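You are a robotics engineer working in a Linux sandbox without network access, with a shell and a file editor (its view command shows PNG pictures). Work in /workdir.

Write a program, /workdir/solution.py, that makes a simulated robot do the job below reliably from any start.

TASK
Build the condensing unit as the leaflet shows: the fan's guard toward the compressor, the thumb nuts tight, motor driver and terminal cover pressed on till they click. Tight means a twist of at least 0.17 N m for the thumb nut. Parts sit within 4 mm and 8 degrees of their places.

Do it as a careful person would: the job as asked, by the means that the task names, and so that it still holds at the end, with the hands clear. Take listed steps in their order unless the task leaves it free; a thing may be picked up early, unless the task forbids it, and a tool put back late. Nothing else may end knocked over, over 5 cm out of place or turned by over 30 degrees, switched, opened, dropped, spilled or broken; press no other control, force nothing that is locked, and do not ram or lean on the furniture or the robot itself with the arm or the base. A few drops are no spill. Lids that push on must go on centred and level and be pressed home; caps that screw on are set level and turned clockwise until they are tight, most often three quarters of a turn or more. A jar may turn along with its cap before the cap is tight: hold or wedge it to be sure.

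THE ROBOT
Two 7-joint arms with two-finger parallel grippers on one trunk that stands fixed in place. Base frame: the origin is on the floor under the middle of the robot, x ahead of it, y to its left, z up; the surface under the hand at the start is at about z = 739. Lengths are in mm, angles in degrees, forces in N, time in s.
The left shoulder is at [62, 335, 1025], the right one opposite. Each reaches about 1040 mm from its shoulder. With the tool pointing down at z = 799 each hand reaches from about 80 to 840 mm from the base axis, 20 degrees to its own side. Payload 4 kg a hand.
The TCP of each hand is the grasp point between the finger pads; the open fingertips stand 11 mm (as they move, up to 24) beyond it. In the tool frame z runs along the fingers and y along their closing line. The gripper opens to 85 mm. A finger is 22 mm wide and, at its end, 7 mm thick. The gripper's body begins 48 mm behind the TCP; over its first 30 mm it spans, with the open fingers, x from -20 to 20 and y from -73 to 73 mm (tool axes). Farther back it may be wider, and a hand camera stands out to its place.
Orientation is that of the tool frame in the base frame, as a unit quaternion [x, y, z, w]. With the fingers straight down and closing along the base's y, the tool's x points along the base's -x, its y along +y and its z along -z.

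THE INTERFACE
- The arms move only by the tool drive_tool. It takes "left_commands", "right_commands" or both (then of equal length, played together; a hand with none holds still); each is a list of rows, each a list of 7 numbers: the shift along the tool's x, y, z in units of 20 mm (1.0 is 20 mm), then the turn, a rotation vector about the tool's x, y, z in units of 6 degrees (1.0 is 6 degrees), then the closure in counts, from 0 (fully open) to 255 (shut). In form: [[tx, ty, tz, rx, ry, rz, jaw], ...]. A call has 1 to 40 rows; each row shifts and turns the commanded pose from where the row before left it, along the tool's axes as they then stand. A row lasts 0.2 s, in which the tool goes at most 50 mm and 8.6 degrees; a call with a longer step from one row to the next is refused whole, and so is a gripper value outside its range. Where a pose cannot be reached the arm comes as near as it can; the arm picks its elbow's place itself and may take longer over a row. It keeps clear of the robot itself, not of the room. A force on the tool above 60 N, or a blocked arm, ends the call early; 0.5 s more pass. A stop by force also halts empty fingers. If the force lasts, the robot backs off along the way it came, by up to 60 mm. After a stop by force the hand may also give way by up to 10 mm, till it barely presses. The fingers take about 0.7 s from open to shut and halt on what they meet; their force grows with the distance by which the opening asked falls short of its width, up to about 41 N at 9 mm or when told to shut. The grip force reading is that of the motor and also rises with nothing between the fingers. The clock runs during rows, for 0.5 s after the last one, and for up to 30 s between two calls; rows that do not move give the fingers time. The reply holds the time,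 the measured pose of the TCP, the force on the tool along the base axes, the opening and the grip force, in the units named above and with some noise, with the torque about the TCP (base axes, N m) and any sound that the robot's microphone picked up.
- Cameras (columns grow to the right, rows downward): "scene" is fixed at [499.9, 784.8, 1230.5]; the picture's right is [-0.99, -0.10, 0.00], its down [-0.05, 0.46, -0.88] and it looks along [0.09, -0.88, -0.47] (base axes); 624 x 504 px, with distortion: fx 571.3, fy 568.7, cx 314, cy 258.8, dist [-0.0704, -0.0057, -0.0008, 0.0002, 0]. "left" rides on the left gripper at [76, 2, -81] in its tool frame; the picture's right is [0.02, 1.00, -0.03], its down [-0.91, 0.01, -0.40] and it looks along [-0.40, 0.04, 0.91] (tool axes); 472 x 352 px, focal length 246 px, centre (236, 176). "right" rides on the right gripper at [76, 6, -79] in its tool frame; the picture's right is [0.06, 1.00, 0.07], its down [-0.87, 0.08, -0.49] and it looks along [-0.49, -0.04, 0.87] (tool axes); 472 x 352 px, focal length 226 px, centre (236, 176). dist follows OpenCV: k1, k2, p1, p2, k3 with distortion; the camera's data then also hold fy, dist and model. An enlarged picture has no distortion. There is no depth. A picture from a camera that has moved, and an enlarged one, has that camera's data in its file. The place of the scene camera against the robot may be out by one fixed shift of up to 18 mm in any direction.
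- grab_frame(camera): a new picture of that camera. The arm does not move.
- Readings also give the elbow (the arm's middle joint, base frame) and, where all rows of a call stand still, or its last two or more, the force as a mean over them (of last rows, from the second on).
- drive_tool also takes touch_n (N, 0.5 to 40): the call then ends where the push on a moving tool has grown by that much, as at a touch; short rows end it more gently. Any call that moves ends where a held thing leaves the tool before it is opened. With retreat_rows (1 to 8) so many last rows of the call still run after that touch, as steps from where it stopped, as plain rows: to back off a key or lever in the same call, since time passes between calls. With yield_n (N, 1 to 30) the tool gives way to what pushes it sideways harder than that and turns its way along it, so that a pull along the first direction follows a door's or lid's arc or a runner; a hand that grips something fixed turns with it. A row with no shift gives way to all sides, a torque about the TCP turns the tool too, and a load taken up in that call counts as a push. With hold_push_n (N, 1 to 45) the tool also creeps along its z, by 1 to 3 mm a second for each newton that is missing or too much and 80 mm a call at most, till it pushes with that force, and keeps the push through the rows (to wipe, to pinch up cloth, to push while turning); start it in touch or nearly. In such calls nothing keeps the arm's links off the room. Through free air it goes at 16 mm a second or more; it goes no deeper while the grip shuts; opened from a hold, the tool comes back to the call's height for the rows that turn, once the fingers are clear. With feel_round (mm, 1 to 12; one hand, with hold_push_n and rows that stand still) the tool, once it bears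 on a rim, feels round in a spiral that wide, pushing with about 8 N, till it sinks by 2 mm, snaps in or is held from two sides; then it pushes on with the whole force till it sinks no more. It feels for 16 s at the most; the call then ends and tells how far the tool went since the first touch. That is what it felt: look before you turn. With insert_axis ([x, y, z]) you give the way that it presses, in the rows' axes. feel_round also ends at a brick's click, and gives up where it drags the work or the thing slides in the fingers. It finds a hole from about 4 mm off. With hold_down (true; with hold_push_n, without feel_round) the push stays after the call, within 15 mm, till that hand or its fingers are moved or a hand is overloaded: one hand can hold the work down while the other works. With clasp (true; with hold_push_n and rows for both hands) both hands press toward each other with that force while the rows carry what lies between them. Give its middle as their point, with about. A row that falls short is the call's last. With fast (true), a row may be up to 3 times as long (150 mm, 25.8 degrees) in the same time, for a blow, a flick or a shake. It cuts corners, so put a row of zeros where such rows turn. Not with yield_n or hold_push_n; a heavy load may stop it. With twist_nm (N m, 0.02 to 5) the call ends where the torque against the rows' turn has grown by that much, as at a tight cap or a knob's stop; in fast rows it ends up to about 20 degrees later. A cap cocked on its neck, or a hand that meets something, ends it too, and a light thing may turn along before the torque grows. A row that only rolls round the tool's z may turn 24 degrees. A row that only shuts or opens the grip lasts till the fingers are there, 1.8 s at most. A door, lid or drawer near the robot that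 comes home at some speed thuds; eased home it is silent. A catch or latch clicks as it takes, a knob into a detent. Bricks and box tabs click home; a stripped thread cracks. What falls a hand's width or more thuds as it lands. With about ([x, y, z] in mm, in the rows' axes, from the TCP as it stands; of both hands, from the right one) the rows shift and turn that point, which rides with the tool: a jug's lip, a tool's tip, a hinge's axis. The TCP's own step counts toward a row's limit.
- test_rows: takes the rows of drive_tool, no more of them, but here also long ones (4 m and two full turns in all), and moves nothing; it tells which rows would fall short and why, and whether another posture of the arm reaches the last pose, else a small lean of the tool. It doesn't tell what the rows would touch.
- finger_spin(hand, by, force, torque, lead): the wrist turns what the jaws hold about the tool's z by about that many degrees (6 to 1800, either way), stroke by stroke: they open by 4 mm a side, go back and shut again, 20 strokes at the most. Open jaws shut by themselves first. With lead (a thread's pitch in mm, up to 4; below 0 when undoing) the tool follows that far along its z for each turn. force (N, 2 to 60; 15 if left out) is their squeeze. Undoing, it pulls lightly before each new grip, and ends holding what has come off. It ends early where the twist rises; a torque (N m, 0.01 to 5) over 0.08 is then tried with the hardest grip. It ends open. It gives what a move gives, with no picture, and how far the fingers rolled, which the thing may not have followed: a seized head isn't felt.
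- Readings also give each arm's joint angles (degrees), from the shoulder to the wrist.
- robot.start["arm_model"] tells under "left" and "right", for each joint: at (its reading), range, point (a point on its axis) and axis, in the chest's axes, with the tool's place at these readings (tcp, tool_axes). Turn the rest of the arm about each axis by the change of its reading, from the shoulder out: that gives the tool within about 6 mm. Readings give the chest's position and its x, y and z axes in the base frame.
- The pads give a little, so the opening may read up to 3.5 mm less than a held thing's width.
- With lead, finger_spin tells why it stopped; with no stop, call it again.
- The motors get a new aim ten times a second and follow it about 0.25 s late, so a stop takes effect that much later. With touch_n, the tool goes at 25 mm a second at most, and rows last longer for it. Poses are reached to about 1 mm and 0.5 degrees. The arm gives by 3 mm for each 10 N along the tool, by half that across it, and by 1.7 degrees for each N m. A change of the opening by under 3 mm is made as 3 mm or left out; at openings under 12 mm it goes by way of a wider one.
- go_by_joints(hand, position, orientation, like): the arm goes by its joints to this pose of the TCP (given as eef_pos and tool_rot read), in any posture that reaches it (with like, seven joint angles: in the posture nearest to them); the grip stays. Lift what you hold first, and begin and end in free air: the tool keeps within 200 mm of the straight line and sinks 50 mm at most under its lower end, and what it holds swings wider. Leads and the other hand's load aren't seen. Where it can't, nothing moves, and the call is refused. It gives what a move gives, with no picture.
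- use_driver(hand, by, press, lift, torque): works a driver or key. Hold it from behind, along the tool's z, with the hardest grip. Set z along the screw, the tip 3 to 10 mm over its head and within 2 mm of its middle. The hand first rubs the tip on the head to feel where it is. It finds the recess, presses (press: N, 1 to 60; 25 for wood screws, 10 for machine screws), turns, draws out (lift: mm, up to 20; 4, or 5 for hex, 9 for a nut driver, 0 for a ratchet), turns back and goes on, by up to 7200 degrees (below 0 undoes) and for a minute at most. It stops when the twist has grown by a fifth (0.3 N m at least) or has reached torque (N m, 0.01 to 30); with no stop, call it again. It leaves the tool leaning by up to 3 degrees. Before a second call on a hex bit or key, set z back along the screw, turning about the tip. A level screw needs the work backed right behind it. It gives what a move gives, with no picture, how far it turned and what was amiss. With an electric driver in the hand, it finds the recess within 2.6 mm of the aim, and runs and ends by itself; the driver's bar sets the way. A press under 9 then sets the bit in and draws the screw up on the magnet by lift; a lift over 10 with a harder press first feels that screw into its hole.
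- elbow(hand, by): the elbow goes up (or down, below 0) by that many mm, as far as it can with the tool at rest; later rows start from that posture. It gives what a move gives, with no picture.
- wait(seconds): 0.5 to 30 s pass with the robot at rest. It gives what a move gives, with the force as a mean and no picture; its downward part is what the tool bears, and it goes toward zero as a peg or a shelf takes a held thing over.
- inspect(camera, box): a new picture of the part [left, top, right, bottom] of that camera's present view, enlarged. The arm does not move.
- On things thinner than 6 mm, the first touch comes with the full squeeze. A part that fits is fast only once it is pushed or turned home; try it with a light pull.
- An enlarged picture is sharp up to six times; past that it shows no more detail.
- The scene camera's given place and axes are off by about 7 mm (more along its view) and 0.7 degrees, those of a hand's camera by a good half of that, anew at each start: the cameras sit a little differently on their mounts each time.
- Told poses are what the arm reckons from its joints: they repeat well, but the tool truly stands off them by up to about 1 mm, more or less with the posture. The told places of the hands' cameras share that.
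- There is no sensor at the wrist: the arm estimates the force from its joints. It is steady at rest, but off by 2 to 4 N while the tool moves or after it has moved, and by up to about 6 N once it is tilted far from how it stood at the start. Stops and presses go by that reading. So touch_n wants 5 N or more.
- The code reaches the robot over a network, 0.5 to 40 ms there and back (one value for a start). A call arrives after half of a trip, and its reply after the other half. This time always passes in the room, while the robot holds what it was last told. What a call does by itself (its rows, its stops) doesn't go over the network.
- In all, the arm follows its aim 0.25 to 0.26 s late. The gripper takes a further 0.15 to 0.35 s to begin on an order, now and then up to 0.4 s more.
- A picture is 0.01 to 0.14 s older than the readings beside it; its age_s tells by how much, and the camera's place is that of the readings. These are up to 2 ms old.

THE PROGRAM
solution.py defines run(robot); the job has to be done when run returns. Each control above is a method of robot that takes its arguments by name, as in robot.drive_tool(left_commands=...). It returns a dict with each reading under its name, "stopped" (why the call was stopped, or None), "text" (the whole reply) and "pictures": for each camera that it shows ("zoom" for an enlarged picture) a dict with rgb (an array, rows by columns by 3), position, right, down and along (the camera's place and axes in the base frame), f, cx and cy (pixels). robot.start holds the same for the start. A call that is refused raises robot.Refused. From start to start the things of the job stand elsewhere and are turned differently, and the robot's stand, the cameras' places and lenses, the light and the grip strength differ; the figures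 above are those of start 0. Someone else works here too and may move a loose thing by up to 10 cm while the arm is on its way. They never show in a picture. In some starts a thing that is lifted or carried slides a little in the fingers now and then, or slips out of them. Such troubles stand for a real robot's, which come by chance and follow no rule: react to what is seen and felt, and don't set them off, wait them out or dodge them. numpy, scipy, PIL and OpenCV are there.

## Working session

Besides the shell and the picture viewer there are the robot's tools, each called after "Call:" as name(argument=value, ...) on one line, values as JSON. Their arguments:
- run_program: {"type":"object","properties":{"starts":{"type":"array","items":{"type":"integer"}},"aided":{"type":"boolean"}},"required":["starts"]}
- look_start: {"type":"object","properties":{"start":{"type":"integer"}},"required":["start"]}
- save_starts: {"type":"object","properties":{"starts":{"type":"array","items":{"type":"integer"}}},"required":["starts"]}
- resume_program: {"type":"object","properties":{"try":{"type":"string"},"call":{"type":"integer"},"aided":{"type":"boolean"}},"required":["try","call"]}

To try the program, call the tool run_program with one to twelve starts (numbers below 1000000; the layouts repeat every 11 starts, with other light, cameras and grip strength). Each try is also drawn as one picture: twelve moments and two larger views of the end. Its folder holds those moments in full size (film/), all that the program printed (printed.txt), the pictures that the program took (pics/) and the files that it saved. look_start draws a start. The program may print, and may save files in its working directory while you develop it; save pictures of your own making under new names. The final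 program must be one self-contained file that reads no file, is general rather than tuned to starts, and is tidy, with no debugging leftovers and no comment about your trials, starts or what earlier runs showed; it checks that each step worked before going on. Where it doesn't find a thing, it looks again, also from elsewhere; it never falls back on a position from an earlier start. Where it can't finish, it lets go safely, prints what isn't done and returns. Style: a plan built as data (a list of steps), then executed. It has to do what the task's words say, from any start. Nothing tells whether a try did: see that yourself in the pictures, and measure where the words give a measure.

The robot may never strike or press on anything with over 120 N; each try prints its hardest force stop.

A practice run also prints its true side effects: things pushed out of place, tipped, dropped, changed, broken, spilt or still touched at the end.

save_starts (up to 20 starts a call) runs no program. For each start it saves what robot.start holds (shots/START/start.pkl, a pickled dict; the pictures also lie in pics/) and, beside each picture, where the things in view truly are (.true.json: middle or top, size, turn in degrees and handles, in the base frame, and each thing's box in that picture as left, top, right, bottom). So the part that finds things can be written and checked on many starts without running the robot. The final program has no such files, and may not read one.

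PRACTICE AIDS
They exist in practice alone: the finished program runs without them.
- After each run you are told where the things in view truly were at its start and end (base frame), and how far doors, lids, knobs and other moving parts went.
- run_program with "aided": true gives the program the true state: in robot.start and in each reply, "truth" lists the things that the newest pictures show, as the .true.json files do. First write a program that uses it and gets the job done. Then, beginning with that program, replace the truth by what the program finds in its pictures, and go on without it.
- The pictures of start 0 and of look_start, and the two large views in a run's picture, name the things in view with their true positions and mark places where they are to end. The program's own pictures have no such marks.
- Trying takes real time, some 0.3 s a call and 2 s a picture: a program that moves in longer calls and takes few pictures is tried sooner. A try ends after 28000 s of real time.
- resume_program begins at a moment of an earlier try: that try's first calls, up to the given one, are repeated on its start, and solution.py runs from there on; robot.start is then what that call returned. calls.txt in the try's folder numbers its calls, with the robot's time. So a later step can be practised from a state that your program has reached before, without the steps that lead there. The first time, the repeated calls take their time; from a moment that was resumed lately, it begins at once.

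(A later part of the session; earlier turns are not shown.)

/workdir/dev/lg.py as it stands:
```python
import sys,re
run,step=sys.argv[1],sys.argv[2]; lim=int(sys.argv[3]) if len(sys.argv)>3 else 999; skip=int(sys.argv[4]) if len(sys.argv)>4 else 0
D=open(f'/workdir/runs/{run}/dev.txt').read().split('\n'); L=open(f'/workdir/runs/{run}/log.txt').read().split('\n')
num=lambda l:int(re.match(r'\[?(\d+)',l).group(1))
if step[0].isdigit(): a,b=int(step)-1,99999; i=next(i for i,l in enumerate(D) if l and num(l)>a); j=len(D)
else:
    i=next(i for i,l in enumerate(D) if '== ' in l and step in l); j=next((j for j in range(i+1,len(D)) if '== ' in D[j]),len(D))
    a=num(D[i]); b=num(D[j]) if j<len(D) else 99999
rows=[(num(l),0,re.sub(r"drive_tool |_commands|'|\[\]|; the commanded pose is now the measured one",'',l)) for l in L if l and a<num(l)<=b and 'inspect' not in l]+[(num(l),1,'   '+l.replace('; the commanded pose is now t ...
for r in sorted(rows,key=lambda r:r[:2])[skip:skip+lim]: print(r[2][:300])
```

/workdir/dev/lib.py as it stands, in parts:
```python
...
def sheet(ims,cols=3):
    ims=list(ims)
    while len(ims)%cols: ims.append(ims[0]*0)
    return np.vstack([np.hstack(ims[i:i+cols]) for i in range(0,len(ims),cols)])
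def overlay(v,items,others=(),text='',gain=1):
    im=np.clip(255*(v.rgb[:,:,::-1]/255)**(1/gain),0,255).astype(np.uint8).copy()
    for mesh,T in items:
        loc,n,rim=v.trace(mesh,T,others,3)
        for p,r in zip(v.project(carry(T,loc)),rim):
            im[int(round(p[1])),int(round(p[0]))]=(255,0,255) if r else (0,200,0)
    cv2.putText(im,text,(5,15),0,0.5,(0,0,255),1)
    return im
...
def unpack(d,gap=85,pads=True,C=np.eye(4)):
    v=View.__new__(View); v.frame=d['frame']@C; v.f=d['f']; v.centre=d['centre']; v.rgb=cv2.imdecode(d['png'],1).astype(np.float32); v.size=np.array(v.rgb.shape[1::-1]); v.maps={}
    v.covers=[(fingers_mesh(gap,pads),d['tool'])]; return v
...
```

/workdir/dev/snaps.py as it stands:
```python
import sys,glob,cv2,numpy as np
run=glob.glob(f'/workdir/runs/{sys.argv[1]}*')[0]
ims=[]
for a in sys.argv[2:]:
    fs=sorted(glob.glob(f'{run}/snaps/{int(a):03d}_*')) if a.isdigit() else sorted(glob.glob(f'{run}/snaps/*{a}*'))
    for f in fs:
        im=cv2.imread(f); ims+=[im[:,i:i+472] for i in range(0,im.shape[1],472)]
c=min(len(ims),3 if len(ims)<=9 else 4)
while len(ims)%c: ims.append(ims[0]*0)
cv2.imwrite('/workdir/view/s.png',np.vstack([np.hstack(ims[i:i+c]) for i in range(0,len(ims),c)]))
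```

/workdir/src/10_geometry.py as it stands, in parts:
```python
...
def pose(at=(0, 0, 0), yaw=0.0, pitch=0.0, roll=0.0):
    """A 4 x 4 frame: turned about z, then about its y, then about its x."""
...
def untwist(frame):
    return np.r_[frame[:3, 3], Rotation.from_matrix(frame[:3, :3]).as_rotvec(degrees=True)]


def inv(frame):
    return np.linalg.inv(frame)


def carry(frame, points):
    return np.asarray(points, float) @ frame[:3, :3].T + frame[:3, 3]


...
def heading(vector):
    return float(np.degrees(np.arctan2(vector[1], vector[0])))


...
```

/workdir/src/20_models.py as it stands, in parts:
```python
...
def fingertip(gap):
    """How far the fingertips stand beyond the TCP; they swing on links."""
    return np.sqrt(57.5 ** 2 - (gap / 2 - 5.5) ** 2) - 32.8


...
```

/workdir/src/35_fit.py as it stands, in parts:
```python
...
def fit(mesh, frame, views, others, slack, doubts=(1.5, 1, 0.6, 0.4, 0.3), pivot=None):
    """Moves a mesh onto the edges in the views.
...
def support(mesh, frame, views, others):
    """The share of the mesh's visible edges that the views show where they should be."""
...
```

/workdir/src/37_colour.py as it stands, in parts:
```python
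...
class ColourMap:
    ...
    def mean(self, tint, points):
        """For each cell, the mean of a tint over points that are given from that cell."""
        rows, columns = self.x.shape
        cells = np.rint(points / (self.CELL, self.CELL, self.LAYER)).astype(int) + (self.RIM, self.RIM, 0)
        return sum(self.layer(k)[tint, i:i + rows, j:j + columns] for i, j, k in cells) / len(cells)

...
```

View /workdir/runs/021_start11/film.png

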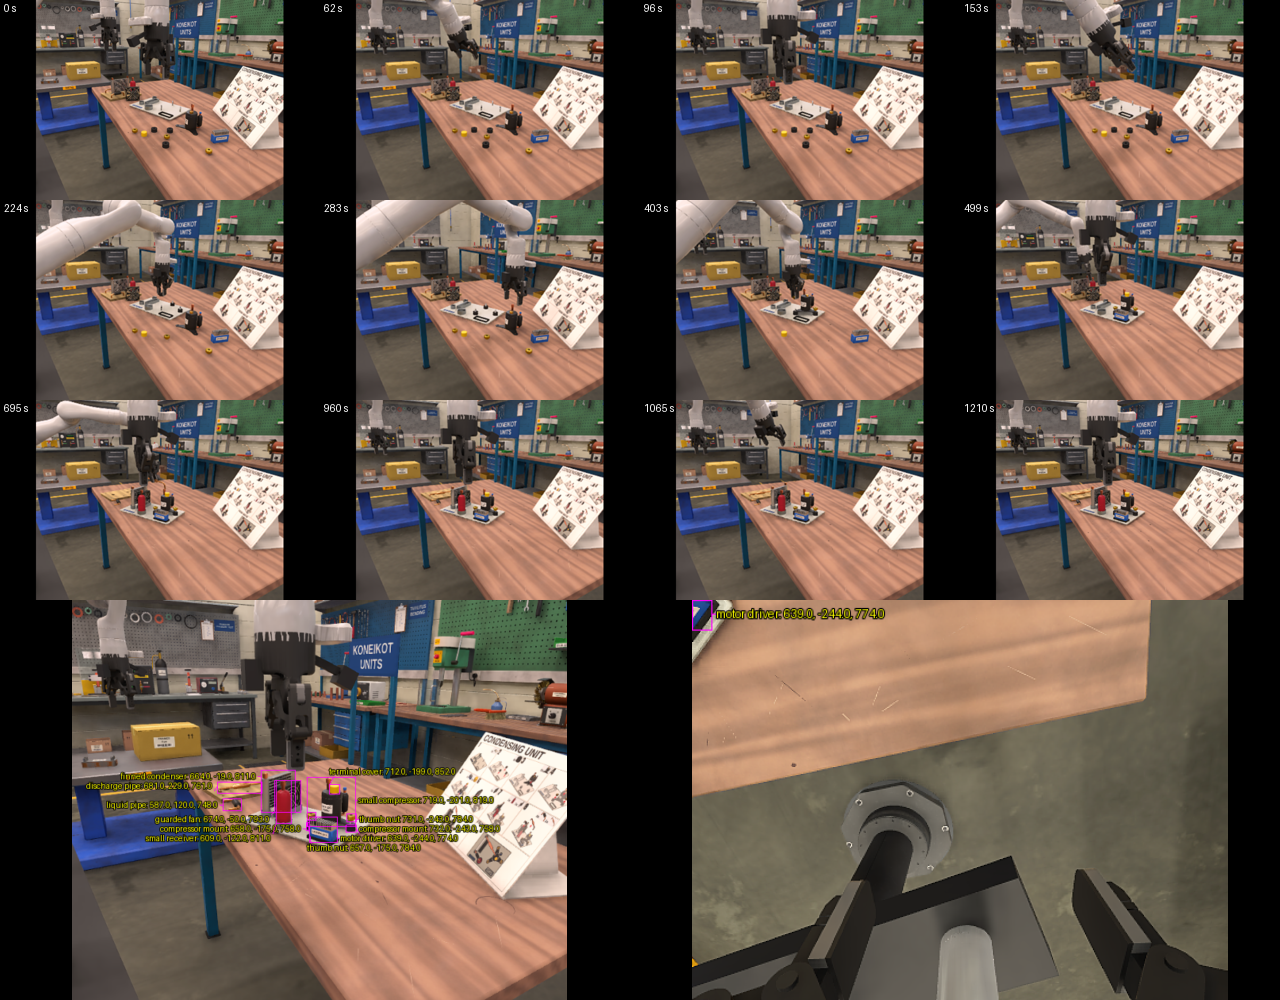

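```bash
cd /workdir && python3 dev/lg.py 021_start11 362 36; echo; python3 dev/lg.py 021_start17 190 26; python3 dev/snaps.py 021_start11 _369_ _371_ _378_ _392_ ; cp view/s.png view/a.png; python3 dev/snaps.py 021_start17 _197_ _203_ _250_ _256_ ; cp view/s.png view/b.png;  python3 dev/snaps.py 021_start18 _226_ _228_ _231_; cp view/s.png view/c.png; python3 -c "
import cv2,numpy as np
cv2.imwrite('view/s.png',np.vstack([cv2.imread(f'view/{c}.png') for c in 'abc']))"
```

```text
   [362] confirm liquid pipe [568.17 350.83 745.47] 95.14 0.29
   [362] TROUBLE no liquid pipe was found
   [362] == set the discharge pipe 711
   [362] grip discharge pipe ('left', 18, 12, 0, 5.5, 0.4)
363 {left: 20} 658.9 [674.7, 304.5, 851.3] [2.1, -0.8, 2.5] [0.08, 0.48, 0.21] 84.7 0.2 [17.6, 42.1, 14.3, 88.0, 6.8, 33.9, -9.6] 
   [364] sight discharge pipe [691.36 315.68 745.47] -1.81 moved [-0.18 -0.14 -0.01] support 0.97
365 {left: 3} 660.7 [687.0, 313.8, 814.7] [1.5, -0.3, 1.8] [0.16, 0.28, 0.22] 32.9 0.1 [15.9, 46.5, 13.8, 86.9, 6.5, 30.6, -9.2] 
366 {left: 1, touch_n: 8} 662.2 [687.4, 312.9, 789.0] [1.5, -0.2, 1.4] [0.02, 0.19, 0.27] 32.9 0.1 [16.1, 49.1, 13.9, 87.5, 6.4, 27.6, -9.8] 
367 {left: 2} 663.7 [687.5, 312.9, 790.1] [1.8, -0.3, 1.3] [-0.06, 0.11, 0.25] 16.3 30.2 [16.1, 49.0, 13.9, 87.4, 6.4, 27.8, -9.8] 
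   [367] gripped -0.13 30.2 [ 0.45  0.19 -0.52  0.02 -0.14  0.03] [ 1.8 -0.3  1.3]
368 {left: 5} 665.2 [687.3, 312.4, 814.3] [1.5, 0.5, 0.8] [-0.08, 0.29, 0.09] 16.3 29.3 [16.1, 46.6, 13.8, 86.7, 6.5, 30.7, -9.3] 
   [369] in hand discharge pipe [ 0.1  -0.25  0.02  0.14  0.15  0.03] support 0.91
370 {left: 29} 671.6 [705.6, -68.2, 967.8] [2.2, -0.6, 0.3] [0.12, 0.35, 0.01] 15.9 30.0 [21.8, 56.1, -20.1, 36.9, 8.0, 69.1, 59.6] 
   [371] in hand discharge pipe [-0.05  0.14 -0.   -0.02  0.44 -0.03] support 0.88
   [372] sight condenser [664.59 -19.54 751.1 ] -72.79 moved [ 0.61  0.16 -0.02] support 0.91
   [373] sight compressor [ 715.27 -186.54  766.12] -72.75 moved [ 0.52 -0.06  0.62] support 0.82
374 {left: 3} 673.4 [715.0, -82.5, 925.4] [2.8, 0.4, -1.0] [-0.07, 0.32, -0.06] 15.9 29.6 [23.0, 60.6, -19.7, 34.8, 8.4, 67.0, 60.0] 
375 {left: 6, touch_n: 7} 675.0 [715.6, -82.6, 917.2] [1.6, 1.4, 0.7] [-0.16, 0.33, -0.06] 15.9 30.0 [23.1, 61.2, -19.6, 34.9, 8.5, 66.6, 60.4] ["stopped in row 6 (left hand): the force on the tool changed by as much as was asked; the commanded pose now lies on the rows line, as far along as the too
   [375]   down stopped in row 6 (left hand): the force on the tool changed by as much as was asked; the commanded pose now lies on the row's line, as far along as the tool got [0.38 0.16 8.79] [1.6 1.4 0.7]
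376 {left: 3, touch_n: 10} 676.4 [714.9, -82.9, 917.2] [1.4, 0.3, -0.1] [-0.02, 0.38, -0.03] 15.9 29.5 [23.1, 60.7, -19.5, 36.1, 8.6, 65.6, 60.1] ["stopped in row 3 (left hand): the force on the tool changed by as much as was asked; the commanded pose now lies on the rows line, as far along as the t
   [376]   down stopped in row 3 (left hand): the force on the tool changed by as much as was asked; the commanded pose now lies on the row's line, as far along as the tool got [-0.32 -0.14  8.79] [ 1.4  0.3 -0.1]
377 {left: 7} 678.3 [706.9, -69.1, 968.6] [2.5, -0.8, 0.8] [0.07, 0.44, -0.09] 15.9 29.9 [22.6, 57.3, -19.6, 33.8, 8.1, 71.6, 59.7] 
   [378] in hand discharge pipe [-0.37 -0.01  0.01  0.02  0.08  0.18] support 0.83
   [379] sight condenser [664.71 -19.49 751.1 ] -72.66 moved [-0.01  0.12  0.13] support 0.9
   [380] sight compressor [ 715.42 -186.67  766.12] -72.83 moved [ 0.17  0.11 -0.08] support 0.79
381 {left: 3} 680.0 [715.6, -83.4, 924.8] [1.4, 0.7, 0.2] [-0.18, 0.22, -0.08] 15.9 29.1 [23.6, 60.8, -19.0, 34.4, 8.4, 67.2, 59.1] 
382 {left: 5, touch_n: 7} 681.5 [715.7, -82.9, 917.5] [2.7, 0.6, 1.8] [0.0, 0.45, -0.04] 15.9 29.7 [23.2, 60.7, -19.2, 36.0, 8.4, 65.5, 59.7] ["stopped in row 5 (left hand): the force on the tool changed by as much as was asked; the commanded pose now lies on the rows line, as far along as the tool 
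   [382]   down stopped in row 5 (left hand): the force on the tool changed by as much as was asked; the commanded pose now lies on the row's line, as far along as the tool got [0.39 0.22 8.97] [2.7 0.6 1.8]
383 {left: 3, touch_n: 10} 682.9 [715.7, -83.4, 917.5] [3.4, 0.3, 1.4] [-0.21, 0.58, -0.11] 15.9 29.9 [23.2, 60.9, -19.3, 35.5, 8.3, 65.9, 59.7] ["stopped in row 3 (left hand): the force on the tool changed by as much as was asked; the commanded pose now lies on the rows line, as far along as the to
   [383]   down stopped in row 3 (left hand): the force on the tool changed by as much as was asked; the commanded pose now lies on the row's line, as far along as the tool got [ 0.39 -0.28  8.97] [3.4 0.3 1.4]
384 {left: 7} 684.8 [706.3, -69.3, 968.1] [2.2, 0.4, -0.8] [-0.21, 0.36, -0.2] 15.9 29.6 [22.6, 57.3, -19.5, 33.8, 7.9, 71.7, 59.8] 
   [385] in hand discharge pipe [ 0.13  0.07  0.02 -0.02  0.38 -0.07] support 0.86
   [386] sight condenser [664.76 -19.39 751.1 ] -72.81 moved [-0.09  0.08 -0.14] support 0.9
   [387] sight compressor [ 715.43 -186.4   766.12] -72.79 moved [-0.25  0.08  0.04] support 0.78
388 {left: 3} 686.5 [716.4, -83.2, 925.8] [2.4, 0.0, -0.2] [-0.09, 0.41, -0.05] 15.9 29.7 [23.9, 61.2, -18.8, 33.0, 8.5, 68.4, 59.7] 
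389 {left: 6, touch_n: 7} 688.2 [717.3, -83.3, 917.7] [1.1, -1.0, 0.3] [0.04, 0.11, 0.11] 15.9 29.6 [23.5, 61.2, -18.9, 34.6, 8.4, 66.5, 59.8] ["stopped in row 6 (left hand): the force on the tool changed by as much as was asked; the commanded pose now lies on the rows line, as far along as the tool

   [190] sight motor driver [ 666.73 -495.43  742.49] 147.53 moved [-0.28 -0.26 -0.08] support 0.96
191 {right: 3} 348.9 [667.5, -495.5, 807.9] [0.2, -0.2, 0.0] [0.0, 0.2, 0.1] 42.5 0.0 [-13.4, 56.1, 4.7, 60.8, -4.6, 63.3, -14.2] 
192 {right: 1, touch_n: 8} 350.4 [665.9, -495.1, 782.0] [0.3, -1.5, 0.3] [0.26, 0.19, 0.06] 42.5 0.0 [-13.8, 57.7, 3.3, 62.6, -3.1, 59.7, -15.6] 
193 {right: 2} 351.8 [665.8, -495.2, 782.3] [0.4, -1.4, 0.4] [0.23, 0.14, 0.07] 25.8 42.5 [-13.8, 57.6, 3.3, 62.6, -3.1, 59.7, -15.6] 
   [193] gripped -0.26 42.5 [-0.91  0.3   0.43 -0.08  0.14  0.3 ] [ 0.4 -1.4  0.4]
194 {right: 5} 353.3 [666.3, -495.2, 806.9] [0.6, -0.8, -1.7] [0.15, 0.26, -0.08] 25.8 42.5 [-13.8, 55.8, 3.4, 61.5, -3.0, 62.6, -15.7] 
   [195] in hand motor driver [ 0.06 -0.11  0.06 -0.01  0.04  0.22] support 0.95
196 {right: 31} 360.1 [579.3, -182.5, 854.9] [1.0, -1.1, -0.9] [0.33, 0.29, -0.1] 25.8 42.9 [2.7, 44.0, -23.1, 81.7, 18.8, 58.1, 47.2] 
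   [197] in hand motor driver [ 0.09  0.29  0.28  0.02  0.04 -0.01] support 0.96
   [198] sight base pan [678.48 -89.47 742.49] -102.85 moved [-0.07 -0.23  0.04] support 0.85
199 {right: 3} 361.7 [579.3, -183.4, 817.5] [-2.0, -2.1, 11.4] [-0.02, 0.59, 0.18] 24.1 38.0 [3.3, 47.0, -21.9, 83.7, 20.0, 53.3, 46.2] 
200 {right: 7, touch_n: 7} 362.8 [579.0, -183.4, 817.6] [0.4, -0.7, 1.6] [0.0, 0.36, 0.06] 24.1 38.3 [3.2, 46.9, -22.0, 83.8, 20.0, 53.2, 46.3] ["stopped in row 3 (right hand): the force on the tool changed by as much as was asked; the commanded pose now lies on the rows line, as far along as the to
   [200]   down stopped in row 3 (right hand): the force on the tool changed by as much as was asked; the commanded pose now lies on the row's line, as far along as the tool got [-0.14 -0.39 22.93] [ 0.4 -0.7  1.6]
201 {right: 7, touch_n: 10} 364.0 [579.0, -183.3, 817.6] [0.7, -0.8, 0.1] [0.09, 0.36, 0.08] 24.1 38.3 [3.3, 46.9, -21.8, 83.8, 19.9, 53.2, 45.8] ["stopped in row 3 (right hand): the force on the tool changed by as much as was asked; the commanded pose now lies on the rows line, as far along as the 
   [201]   down stopped in row 3 (right hand): the force on the tool changed by as much as was asked; the commanded pose now lies on the row's line, as far along as the tool got [-0.14 -0.29 22.93] [ 0.7 -0.8  0.1]
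202 {right: 7} 365.9 [578.8, -183.2, 855.5] [1.3, -1.4, -1.7] [0.07, 0.34, -0.18] 24.1 38.1 [2.6, 43.6, -23.0, 82.4, 18.7, 57.3, 47.2] 
   [203] in hand motor driver [ 0.24 -0.2   0.06 -0.59  0.68  0.08] support 0.33
   [203] TROUBLE the motor driver slipped in the fingers
204 {right: 2} 366.9 [578.8, -183.2, 855.4] [1.3, -1.4, -1.7] [0.05, 0.33, -0.17] 24.1 38.1 [2.6, 43.6, -23.0, 82.4, 18.7, 57.3, 47.2] 
205 {right: 32} 373.9 [666.2, -495.7, 844.8] [2.5, 0.6, 0.2] [-0.1, 0.46, 0.09] 24.1 37.7 [-13.4, 53.6, 4.7, 58.7, -3.9, 68.0, -14.9] 
   [206] in hand motor driver [ 0.01  0.    0.02  0.14  0.59 -0.56] support 0.31
207 {right: 13, touch_n: 8} 376.7 [666.9, -495.3, 804.4] [0.9, -0.4, 1.6] [0.06, 0.14, -0.05] 24.1 37.9 [-13.3, 56.3, 4.6, 60.9, -4.2, 63.1, -14.8] ["stopped in row 11 (right hand): the force on the tool changed by as much as was asked; the commanded pose now lies on the rows line, as far along as t
208 {right: 2} 378.1 [666.1, -495.5, 804.2] [0.6, -0.8, 1.4] [0.08, 0.09, -0.01] 34.0 0.0 [-13.4, 56.2, 4.6, 61.2, -4.2, 62.9, -14.7] 
209 {right: 8} 380.2 [666.1, -495.1, 874.4] [1.4, -1.9, -0.7] [0.32, 0.24, 0.04] 34.0 0.1 [-13.3, 51.8, 4.9, 56.9, -3.9, 71.6, -15.0] 
210 {right: 32} 387.1 [566.2, -132.8, 1042.9] [1.5, 1.6, -0.4] [-0.15, 0.21, -0.06] 85.3 0.0 [11.2, 11.1, -11.5, 107.9, 6.0, 23.3, -5.4] 
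   [211] sight base pan [678.69 -89.94 742.49] -102.95 moved [ 0.41  0.32 -0.1 ] support 0.78
```

View /workdir/view/s.png

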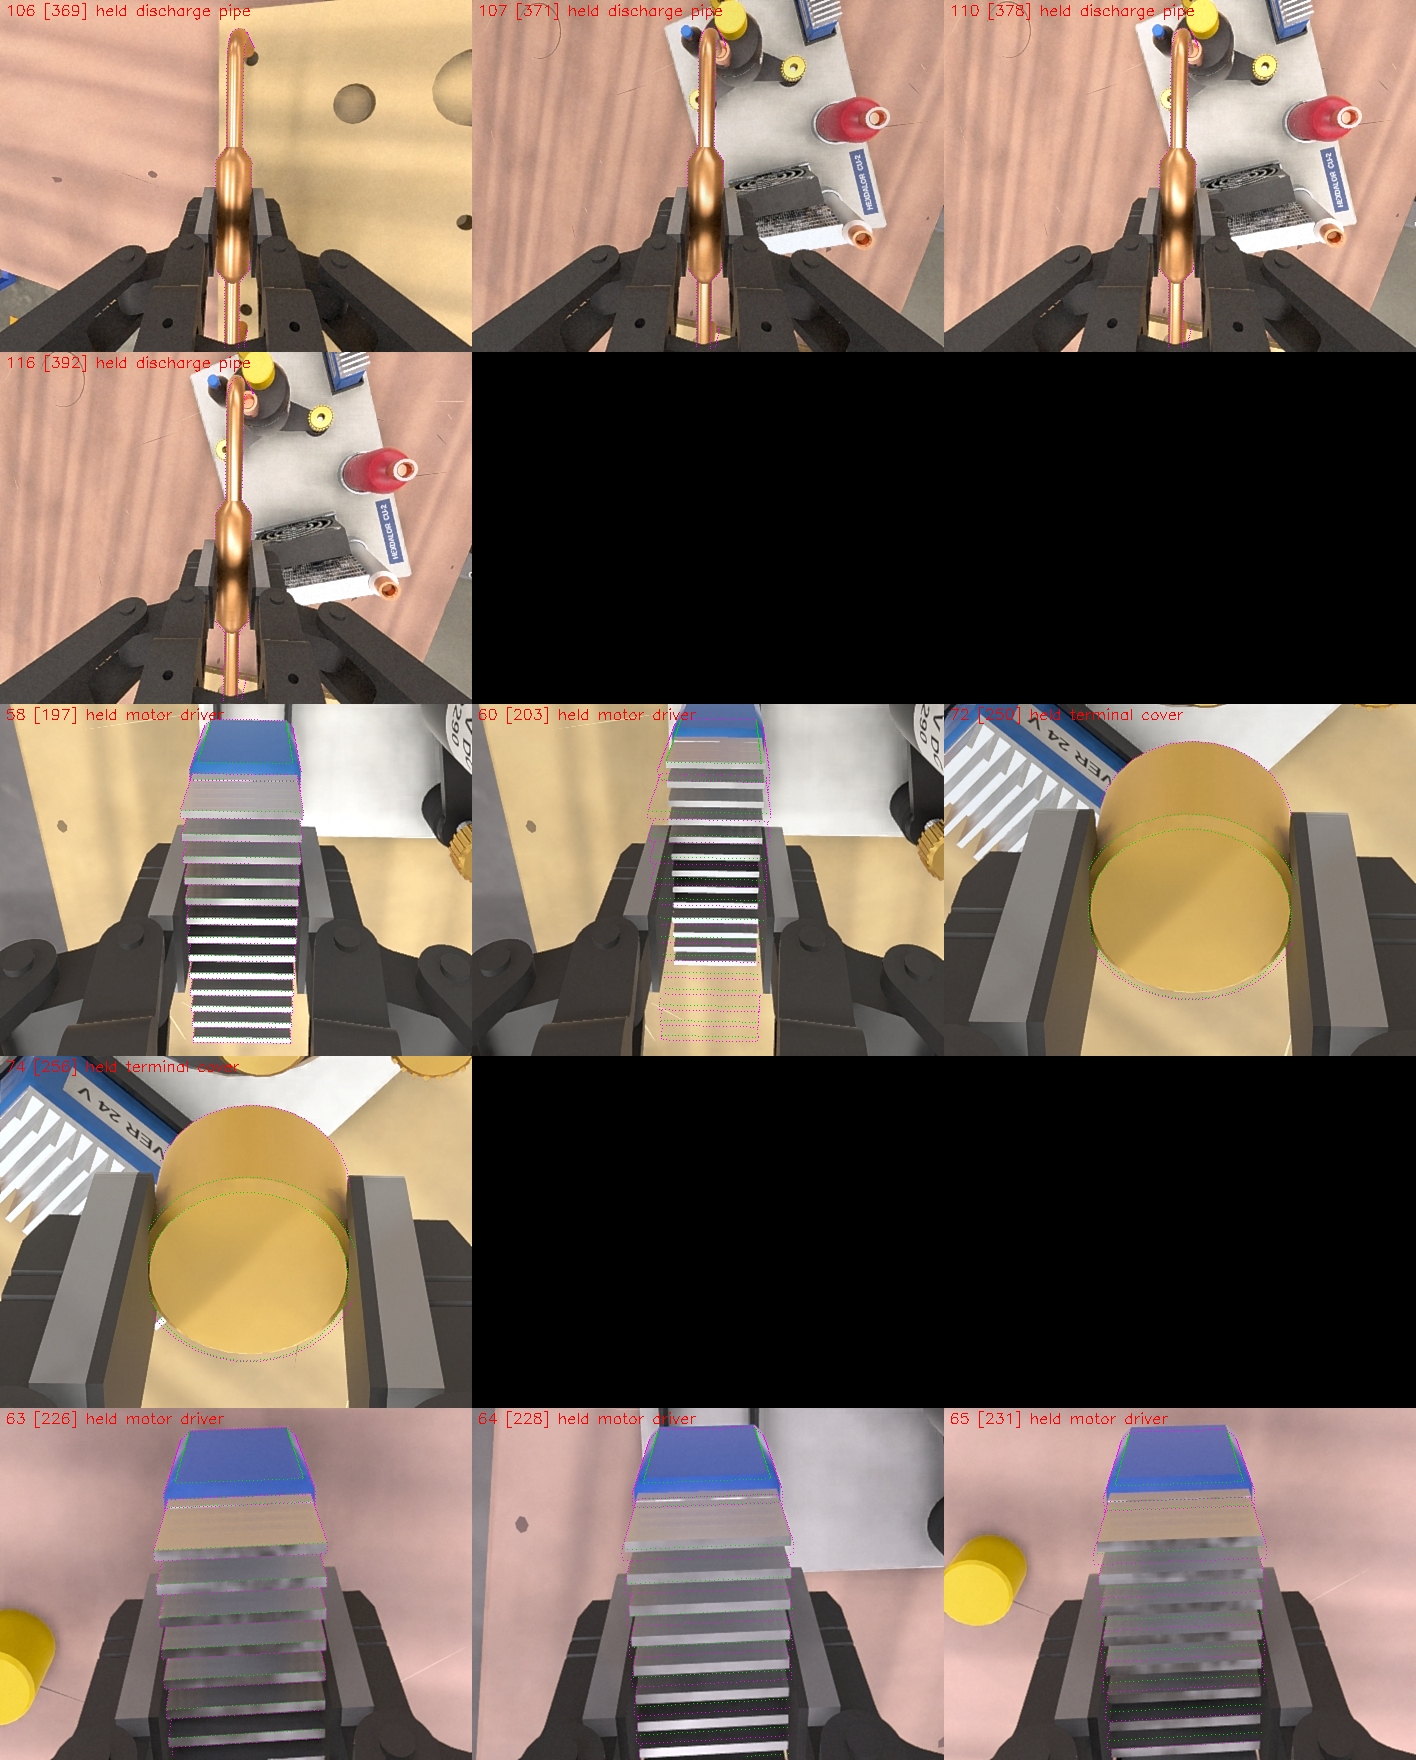

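```bash
cd /workdir && for s in 12 16; do python3 dev/lg.py 021_start$s "bring the studs" 26 | cut -c1-200; echo; done; for r in runs/021_start*; do echo $r; sed -n '/bring the studs/,/set the compr/p' $r/dev.txt | grep "draw near\|sight base pan" | cut -c1-120; done | tail -50
```

```text
   [121] == bring the studs within reach 244
   [121] draw near (-65, 0, -10, [])
122 {left: 12} 250.5 [725.4, 223.1, 842.3] [-1.3, -0.1, -0.4] [0.03, -0.1, 0.05] 84.8 0.1 [6.3, 61.5, -8.4, 42.7, 7.4, 76.1, -5.0] 
   [123] sight base pan [766.63 165.91 735.99] -126.95 moved [-1.05  0.14  0.09] support 0.82
124 {left: 4} 252.3 [725.0, 224.7, 798.0] [-0.2, 1.3, 0.2] [-0.13, 0.13, 0.25] 64.0 0.2 [6.1, 63.9, -8.1, 45.8, 7.4, 70.6, -5.2] 
125 {left: 1, touch_n: 8} 253.8 [725.6, 224.5, 771.9] [-1.6, -0.6, 0.9] [0.18, -0.15, 0.09] 64.0 0.0 [6.3, 66.0, -7.7, 45.9, 7.6, 68.6, -5.3] 
126 {left: 2} 255.4 [725.5, 224.1, 772.2] [-2.0, -0.1, 0.6] [-0.1, -0.03, -0.18] 48.3 43.8 [6.3, 66.1, -7.8, 45.9, 7.6, 68.7, -5.3] 
   [126] gripped 0.73 43.8 [-0.01  0.22  0.49 -0.02 -0.34  0.05] [-2.  -0.1  0.6]
127 {left: 10} 257.9 [674.2, 231.0, 771.4] [7.3, -1.0, -1.6] [0.15, 0.16, 0.22] 48.3 43.6 [4.0, 58.3, -11.2, 64.9, 11.6, 57.4, 0.2] 
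128 {left: 2} 259.7 [674.2, 231.1, 771.4] [1.4, -1.0, -1.6] [0.26, 0.33, 0.17] 58.0 0.1 [4.0, 58.3, -11.2, 64.8, 11.6, 57.4, 0.3] 
129 {left: 8} 261.8 [671.2, 229.5, 842.4] [-0.9, -0.3, -1.3] [0.13, -0.01, -0.02] 58.0 0.1 [4.2, 53.1, -11.7, 61.8, 10.8, 66.1, 1.3] 
130 {left: 22} 266.8 [590.4, 196.6, 1036.4] [1.2, 0.9, -3.5] [-0.13, -0.07, -0.19] 85.3 0.1 [2.2, 12.3, -14.1, 107.6, 8.7, 23.1, -7.6] 
   [131] sight base pan [724.59 172.47 735.99] -123.39 moved [-17.49   8.97  13.  ] support 0.79
   [131] draw near (-35, -15, -10, [])
132 {left: 23} 273.7 [680.1, 227.8, 842.4] [0.8, -0.7, 2.1] [0.05, 0.22, -0.01] 85.3 0.0 [5.8, 53.8, -7.9, 59.6, 6.9, 66.7, -9.6] 
   [133] sight base pan [725.93 173.15 735.99] -123.44 moved [-1.31  0.75 -0.05] support 0.85
134 {left: 4} 275.4 [680.9, 228.9, 798.4] [-0.9, 0.0, 1.0] [0.03, -0.03, 0.02] 64.0 0.1 [6.0, 57.1, -7.3, 61.0, 7.1, 62.3, -10.1] 
135 {left: 1, touch_n: 8} 277.0 [681.0, 228.7, 771.9] [-0.6, -0.1, 1.6] [0.01, -0.04, 0.16] 64.0 0.0 [6.1, 59.2, -7.1, 61.9, 7.2, 59.4, -10.2] 
136 {left: 2} 278.4 [681.4, 229.2, 772.1] [-1.5, 1.6, 0.5] [0.03, 0.01, 0.38] 48.3 43.0 [5.8, 59.3, -7.3, 61.5, 7.1, 59.8, -9.7] 
   [136] gripped 0.73 43.0 [ 0.04 -0.27  0.59 -0.12 -0.23  0.11] [-1.5  1.6  0.5]
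137 {left: 5} 280.0 [658.5, 224.2, 772.0] [5.4, 3.3, 0.1] [0.18, 0.17, 0.26] 48.7 44.2 [4.9, 56.6, -10.7, 68.7, 11.1, 55.4, -4.6] 
138 {left: 2} 281.8 [658.5, 224.3, 772.1] [1.2, 0.4, 0.0] [0.05, 0.33, 0.02] 59.2 0.0 [4.8, 56.6, -10.8, 68.6, 11.0, 55.6, -4.4] 
139 {left: 7} 283.7 [655.9, 220.1, 842.7] [-1.7, -0.9, -1.0] [0.19, -0.19, -0.08] 59.2 0.1 [5.0, 51.5, -11.6, 65.2, 10.1, 64.5, -3.2] 
140 {left: 22} 288.7 [577.6, 193.1, 1035.1] [-1.7, 0.6, -1.8] [-0.13, -0.26, -0.04] 85.3 0.1 [2.4, 11.0, -14.5, 109.8, 9.3, 22.0, -8.4] 
   [141] sight base pan [707.26 167.84 735.99] -122.07 moved [-13.32   5.76  10.44] support 0.8
   [141] draw near (-20, -45, -20, [])

   [115] == bring the studs within reach 216
   [115] draw near (-95, 15, -10, [])
116 {right: 31} 210.4 [391.5, -459.9, 1026.1] [0.6, 0.0, -0.1] [0.18, 0.25, -0.02] 36.4 0.2 [-11.6, 8.0, 11.5, 101.8, -1.6, 70.3, 3.8] 
117 {left: 30} 216.9 [673.4, 8.5, 851.8] [-1.5, 1.0, 1.2] [-0.2, -0.34, -0.01] 85.2 0.0 [25.6, 65.2, -8.2, 32.8, 7.6, 82.3, -10.2] 
   [118] sight base pan [737.63 -19.25 745.06] -94.69 moved [ 0.25 -1.79  0.11] support 0.89
119 {left: 4} 218.8 [671.2, 8.0, 806.6] [-0.9, 0.2, 0.0] [-0.08, -0.29, -0.07] 63.2 0.0 [25.5, 66.8, -8.0, 37.4, 7.7, 76.0, -10.6] 
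120 {left: 1, touch_n: 8} 220.3 [671.9, 7.9, 781.5] [-0.2, -0.2, 1.6] [0.1, -0.19, 0.12] 63.2 0.1 [25.5, 68.4, -7.8, 38.7, 7.6, 73.2, -11.2] 
121 {left: 2} 221.8 [671.7, 8.4, 782.4] [-0.1, 1.2, 1.8] [0.05, -0.3, 0.17] 48.4 48.0 [25.5, 68.3, -7.8, 38.6, 7.6, 73.3, -11.2] 
   [121] gripped 0.83 48.0 [-0.06 -0.17 -0.64  0.13  0.09 -0.35] [-0.1  1.2  1.8]
122 {left: 16} 225.5 [585.4, 34.3, 781.9] [-0.3, -0.8, -0.8] [0.15, -0.15, -0.01] 32.4 0.0 [24.2, 55.1, -10.2, 69.7, 9.9, 55.8, -6.3] [stopped in row 16 (left hand): the held thing left the tool]
123 {left: 2} 226.6 [585.1, 34.2, 781.5] [-0.7, 0.3, -0.5] [-0.02, -0.19, 0.02] 42.4 0.0 [24.2, 55.1, -10.2, 69.7, 10.0, 55.7, -6.4] 
124 {left: 8} 228.7 [585.3, 34.7, 852.0] [-0.8, 0.5, -1.1] [-0.03, -0.23, -0.01] 42.4 0.0 [24.0, 50.0, -10.8, 66.4, 9.0, 64.2, -5.6] 
125 {left: 29} 235.1 [389.7, 460.2, 1024.5] [0.7, -0.1, -0.9] [0.03, -0.03, 0.02] 42.4 0.1 [-15.6, 7.9, 7.0, 102.1, -1.0, 70.1, 3.0] 
126 {right: 28} 241.8 [540.1, -62.6, 1044.8] [0.5, -3.4, 0.1] [0.55, 0.07, 0.4] 85.2 0.1 [19.1, 11.9, -11.7, 106.4, 6.5, 24.3, -5.7] 
   [127] sight base pan [683.51  -5.74 745.06] -96.37 moved [-8.46 37.08  8.27] support 0.43
   [127] TROUBLE the base pan did not follow the hand
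128 {right: 13} 246.1 [479.3, -165.0, 1044.7] [-1.5, -0.4, -0.7] [0.18, -0.14, 0.12] 85.2 0.1 [11.9, -1.6, -9.0, 121.8, -1.5, 21.4, 1.9] 
130 {right: 11} 248.9 [511.6, -114.2, 1045.4] [-2.4, -3.3, -1.5] [0.48, -0.26, 0.23] 85.2 0.0 [15.2, 5.4, -11.1, 114.0, 3.6, 22.9, -3.5] 
132 {right: 27} 254.8 [391.1, -460.4, 1023.9] [1.1, 1.2, 0.0] [0.06, 0.22, 0.08] 85.2 0.1 [-11.7, 8.2, 11.8, 102.0, -2.1, 70.2, 4.4] 
133 {left: 29} 261.9 [428.6, 70.6, 1045.9] [-1.1, 2.8, 1.5] [-0.46, 0.19, -0.09] 85.2 0.0 [11.9, -1.3, -22.3, 121.1, -2.7, 22.0, 2.7] 

[143] sight base pan [708.87 168.42 735.99] -122.12 moved [-1.35  1.06 -0.05] support 0.81
[151] sight base pan [709.52 141.83 735.99] -120.22 moved [-24.09   5.07  21.51] support 0.8
[151] draw near (-20, 0, -20, [])
[153] sight base pan [711.06 142.78 735.99] -120.31 moved [-1.6   0.84 -0.09] support 0.78
[161] sight base pan [708.57 145.66 735.99] -121.48 moved [-22.84   2.71  19.11] support 0.77
[167] draw near (-20, 15, -10, [])
[169] sight base pan [709.9  146.44 735.99] -121.55 moved [-1.36  0.72 -0.07] support 0.81
[177] sight base pan [697.13 158.57 735.99] -124.52 moved [-7.6   1.89  7.13] support 0.78
runs/021_start13
[117] draw near (-110, -15, -10, ['thumb nut'])
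[132] sight base pan [764.07 -46.68 735.73] -81.9 moved [-0.22  0.04 -0.01] support 0.82
[140] sight base pan [685.76 -42.06 735.73] -77.9 moved [-21.29  32.04  14.22] support 0.79
[140] draw near (-50, -15, 0, [])
[142] sight base pan [685.56 -41.88 735.73] -77.84 moved [-0.22 -0.15  0.06] support 0.8
[150] sight base pan [646.5  -49.61 735.73] -72.84 moved [-8.34  9.41  5.83] support 0.77
runs/021_start14
[119] draw near (-50, 0, 0, [])
[122] sight base pan [685.16 141.24 746.11] -79.37 moved [-0.86  0.85  0.24] support 0.88
[130] sight base pan [643.75 142.47 746.11] -75.55 moved [-1.34  6.46  3.83] support 0.73
runs/021_start15
[143] draw near (-125, -15, -10, ['thumb nut'])
[159] sight base pan [751.79  12.8  738.11] -80.58 moved [ 1.6   0.15 -0.27] support 0.84
[167] sight base pan [653.33  14.79 738.11] -72.5 moved [-11.8   21.78  17.34] support 0.72
[167] draw near (-50, -15, 0, [])
[170] sight base pan [653.05  16.15 738.11] -72.38 moved [-1.39  0.14  0.12] support 0.81
[178] sight base pan [613.34   7.99 738.11] -69.1 moved [-6.16  8.22  3.97] support 0.76
runs/021_start16
[115] draw near (-95, 15, -10, [])
[118] sight base pan [737.63 -19.25 745.06] -94.69 moved [ 0.25 -1.79  0.11] support 0.89
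[127] sight base pan [683.51  -5.74 745.06] -96.37 moved [-8.46 37.08  8.27] support 0.43
runs/021_start17
[117] draw near (-50, 0, 0, [])
[119] sight base pan [720.82 -89.5  742.49] -103.24 moved [-0.03  0.15  0.01] support 0.82
[127] sight base pan [678.78 -90.1  742.49] -102.88 moved [-2.83  3.18  0.21] support 0.78
runs/021_start18
[119] draw near (-95, 0, -10, [])
[122] sight base pan [729.99 137.82 746.09] -83.27 moved [-0.96 -0.67  0.12] support 0.85
[130] sight base pan [684.6  142.93 746.09] -84.43 moved [-7.01 37.76  7.83] support 0.77
[130] draw near (-65, -30, 10, [])
[132] sight base pan [684.6  142.73 746.09] -84.48 moved [ 0.21 -0.02 -0.05] support 0.83
[140] sight base pan [628.16 116.86 746.09] -73.36 moved [1.61 4.09 0.77] support 0.73
runs/021_start19
[123] draw near (-95, 0, -10, [])
[126] sight base pan [727.93  13.32 733.83] -93.65 moved [-0.08 -0.72 -0.09] support 0.88
[134] sight base pan [672.74  16.51 733.83] -90.72 moved [-12.5   35.16  12.64] support 0.49
runs/021_start20
runs/021_start21
[120] draw near (-20, -15, 0, [])
[122] sight base pan [ 740.09 -164.89  740.46] -122.58 moved [-0.04  0.2  -0.03] support 0.81
[130] sight base pan [ 725.91 -172.53  740.46] -120.72 moved [-1.66  1.4   0.59] support 0.78
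```

```bash
cd /workdir && cat >> dev/lib.py <<'E'
def load_snap(f):
    D=pickle.load(open(f,'rb')); G=globals()
    return G[D['items'][0][0]],D['items'][0][1],D['seed'],[unpack(d,d['gap']) for d in D['views']],[(G[n].mesh,T) for n,T in D['others']],D['views'][0]['tool'],D['views'][0]['gap']
def snaps_of(pat):
    for p in sorted(glob.glob(pat)): yield p.split('/')[-3]+' '+os.path.basename(p)[:-4], load_snap(os.path.dirname(p)+'/'+os.path.basename(p)[:3]+'.pkl')
E
cat > dev/h.py <<'E'
exec(open('dev/lib.py').read())
from collections import defaultdict
R=defaultdict(list)
for name,(kind,T,seedT,views,others,tool,gap) in snaps_of('runs/021_start*/snaps/*held*'):
    pivot=tool@pose((0,0,fingertip(gap)-8)); mesh=kind.mesh
    s0=support(mesh,T,views,others)
    L=fit(mesh,T,views,others,(2,0.5,2,6,4,3,0),(2,1.5,1,0.6,0.4,0.3),pivot=pivot); s1=support(mesh,L,views,others)
    d=(carry(L,kind.pegs)-carry(T,kind.pegs))@pose(yaw=heading(tool[:,0]))[:3,:3]
    R[kind.name].append([*d.mean(0),*untwist(inv(pivot)@L@inv(T)@pivot)[3:],s1-s0])
    if s1-s0>0.05: print(name,np.array(R[kind.name][-1]),round(s0,2))
for k,v in R.items(): v=np.array(v); print(k,len(v),np.median(v,0),1.48*np.median(abs(v-np.median(v,0)),0))
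E
time python3 dev/h.py
```

```text
021_start11 125_415_held_discharge_pipe [-0.64  5.74 -0.01  9.84 -0.34  2.66  0.19] 0.75
021_start11 128_430_held_discharge_pipe [-0.53  5.46  0.2   9.46 -0.2   2.46  0.16] 0.77
021_start11 129_435_held_discharge_pipe [0.15 1.84 0.27 3.26 0.5  0.81 0.06] 0.77
021_start12 020_80_held_mount [-0.48 -0.17 -1.58  0.65  0.41 -2.38  0.07] 0.89
021_start12 021_82_held_mount [-0.56 -0.36 -1.54 -0.66 -0.03  0.13  0.07] 0.88
021_start12 030_113_held_mount [-1.33 -0.47 -1.98 -0.15 -0.33 -0.82  0.16] 0.74
021_start12 031_115_held_mount [-1.28 -0.51 -1.73 -0.75 -0.72 -0.28  0.08] 0.86
021_start12 077_299_held_fan [-0.02 -0.07 -0.61 -0.    0.05 -0.05  0.07] 0.85
021_start12 088_331_held_condenser [ 0.21 -0.21 -0.5  -0.06  0.08 -0.04  0.1 ] 0.78
021_start13 025_94_held_mount [-0.63 -0.06 -1.38  0.08  0.05  0.07  0.05] 0.87
021_start13 026_96_held_mount [-0.56 -0.18 -1.33 -0.37  0.11  0.54  0.07] 0.84
021_start16 020_76_held_mount [-0.53 -0.35 -1.54 -0.73  0.04  1.27  0.11] 0.83
021_start16 021_78_held_mount [-0.56 -0.32 -1.76 -0.87  0.12  0.55  0.1 ] 0.83
021_start16 025_91_held_mount [-1.07 -0.17 -1.7  -0.18 -0.3   0.08  0.08] 0.81
021_start16 026_93_held_mount [-0.94 -0.39 -1.33 -0.72 -0.55 -0.9   0.06] 0.84
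021_start16 030_107_held_mount [-1.56 -0.37 -1.73 -0.34 -1.12 -0.16  0.14] 0.8
021_start16 031_109_held_mount [-1.04 -0.33 -1.08 -1.36 -1.05 -0.6   0.07] 0.85
021_start17 026_96_held_mount [-1.27 -0.03 -1.46 -0.09 -0.83  0.63  0.1 ] 0.83
021_start17 030_109_held_mount [-0.98  0.11 -1.15  0.25 -0.63  0.57  0.05] 0.9
021_start17 031_111_held_mount [-0.98  0.23 -1.14  0.5  -0.75  0.71  0.06] 0.85
021_start17 072_250_held_terminal_cover [-1.35  0.04 -2.68 -0.16  0.54  0.66  0.34] 0.57
021_start17 074_256_held_terminal_cover [-1.4   0.05 -2.88  0.2   0.85  0.03  0.33] 0.56
021_start17 076_262_held_terminal_cover [-0.98  0.02 -2.08 -0.14  0.95  0.58  0.31] 0.6
021_start17 078_268_held_terminal_cover [-1.25  0.08 -2.62  0.11  0.95 -0.25  0.33] 0.57
021_start18 020_80_held_mount [-0.35  0.17 -1.36  0.44  0.27  0.04  0.09] 0.86
021_start18 025_96_held_mount [-0.41 -0.29 -0.92 -0.83  0.01  0.    0.07] 0.85
021_start18 065_231_held_motor_driver [ 1.6  -0.18 -0.98 -0.22  2.93 -0.1   0.14] 0.44
021_start18 096_356_held_condenser [ 1.11 -0.31 -0.88 -0.28  0.49  0.28  0.08] 0.84
021_start20 020_76_held_mount [-1.37  0.02 -1.38  0.17 -0.92  0.07  0.09] 0.83
021_start20 021_78_held_mount [-1.17 -0.02 -1.14  0.12 -0.83 -1.27  0.06] 0.83
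021_start20 075_255_held_receiver [-0.04  0.54  0.01  0.86 -0.08 -0.26  0.23] 0.65
021_start20 085_292_held_condenser [ 2.72 -1.17  4.19 -0.3   0.57  0.24  0.07] 0.47
021_start20 092_315_held_condenser [ 0.11  0.04  2.1  -0.07 -0.35 -0.06  0.06] 0.46
021_start20 098_335_held_condenser [1.26 0.59 3.66 0.14 0.32 0.05 0.17] 0.44
021_start20 105_358_held_condenser [-0.42 -0.13  3.62 -0.11 -0.39  0.03  0.08] 0.51
021_start21 021_82_held_mount [-0.78  0.09 -1.14  0.16 -0.33  0.01  0.07] 0.79
021_start21 031_112_held_mount [-0.73  0.02 -0.83  0.16 -0.45 -0.31  0.07] 0.89
021_start21 032_114_held_mount [-0.48 -0.01 -0.52 -0.08 -0.37 -0.37  0.05] 0.86
021_start21 140_491_held_discharge_pipe [ 1.5   1.06 -0.38  2.13  1.9   0.06  0.07] 0.31
mount 66 [-0.56 -0.02 -0.9  -0.02 -0.29 -0.13  0.02] [0.27 0.09 0.45 0.28 0.43 0.46 0.04]
compressor 28 [ 0.01 -0.03 -0.16 -0.02  0.06 -0.02  0.01] [0.04 0.06 0.2  0.04 0.09 0.05 0.01]
thumb nut 71 [-0.69  0.01 -0.73  0.07 -0.62 -0.01  0.  ] [0.46 0.15 0.31 0.63 0.33 0.55 0.02]
motor driver 32 [-0.03 -0.   -0.02 -0.   -0.01 -0.    0.  ] [0.06 0.03 0.11 0.03 0.03 0.04 0.  ]
terminal cover 26 [-0.01  0.01 -0.01  0.    0.01  0.12  0.  ] [0.14 0.02 0.21 0.12 0.05 0.39 0.  ]
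fan 22 [-0.01 -0.01 -0.3  -0.    0.02 -0.01  0.  ] [0.14 0.08 0.28 0.05 0.07 0.01 0.01]
receiver 21 [-0.01 -0.   -0.12 -0.    0.05 -0.12 -0.  ] [0.03 0.03 0.35 0.01 0.14 0.24 0.01]
condenser 30 [ 0.   -0.11 -0.08 -0.07  0.01 -0.01  0.01] [0.19 0.29 0.65 0.16 0.08 0.04 0.03]
liquid pipe 17 [-0.61 -0.03 -0.46 -0.06 -0.31 -0.    0.  ] [0.75 0.06 0.66 0.09 0.42 0.04 0.01]
discharge pipe 47 [-0.1   0.02 -0.33 -0.   -0.06  0.01  0.  ] [0.43 0.69 0.43 1.17 0.32 0.05 0.02]
real	0m21.190s
user	0m26.828s
sys	0m0.311s
```

```bash
cd /workdir && cat > dev/h2.py <<'E'
exec(open('dev/lib.py').read())
ims=[]
for pat in ['021_start12/snaps/030_*','021_start16/snaps/030_*','021_start13/snaps/020_*','021_start13/snaps/*held_thumb*','021_start13/snaps/*held_liq*','021_start13/snaps/*held_fan*']:
    for name,(kind,T,seedT,views,others,tool,gap) in list(snaps_of('runs/'+pat))[:2]:
        ims.append(overlay(views[0],[(kind.mesh,T)],others,name,1.6))
cv2.imwrite('view/s.png',sheet(ims))
E
python3 dev/h2.py; cp view/s.png view/a.png; python3 dev/snaps.py 021_start13 guard
```

```text
(no output)
```

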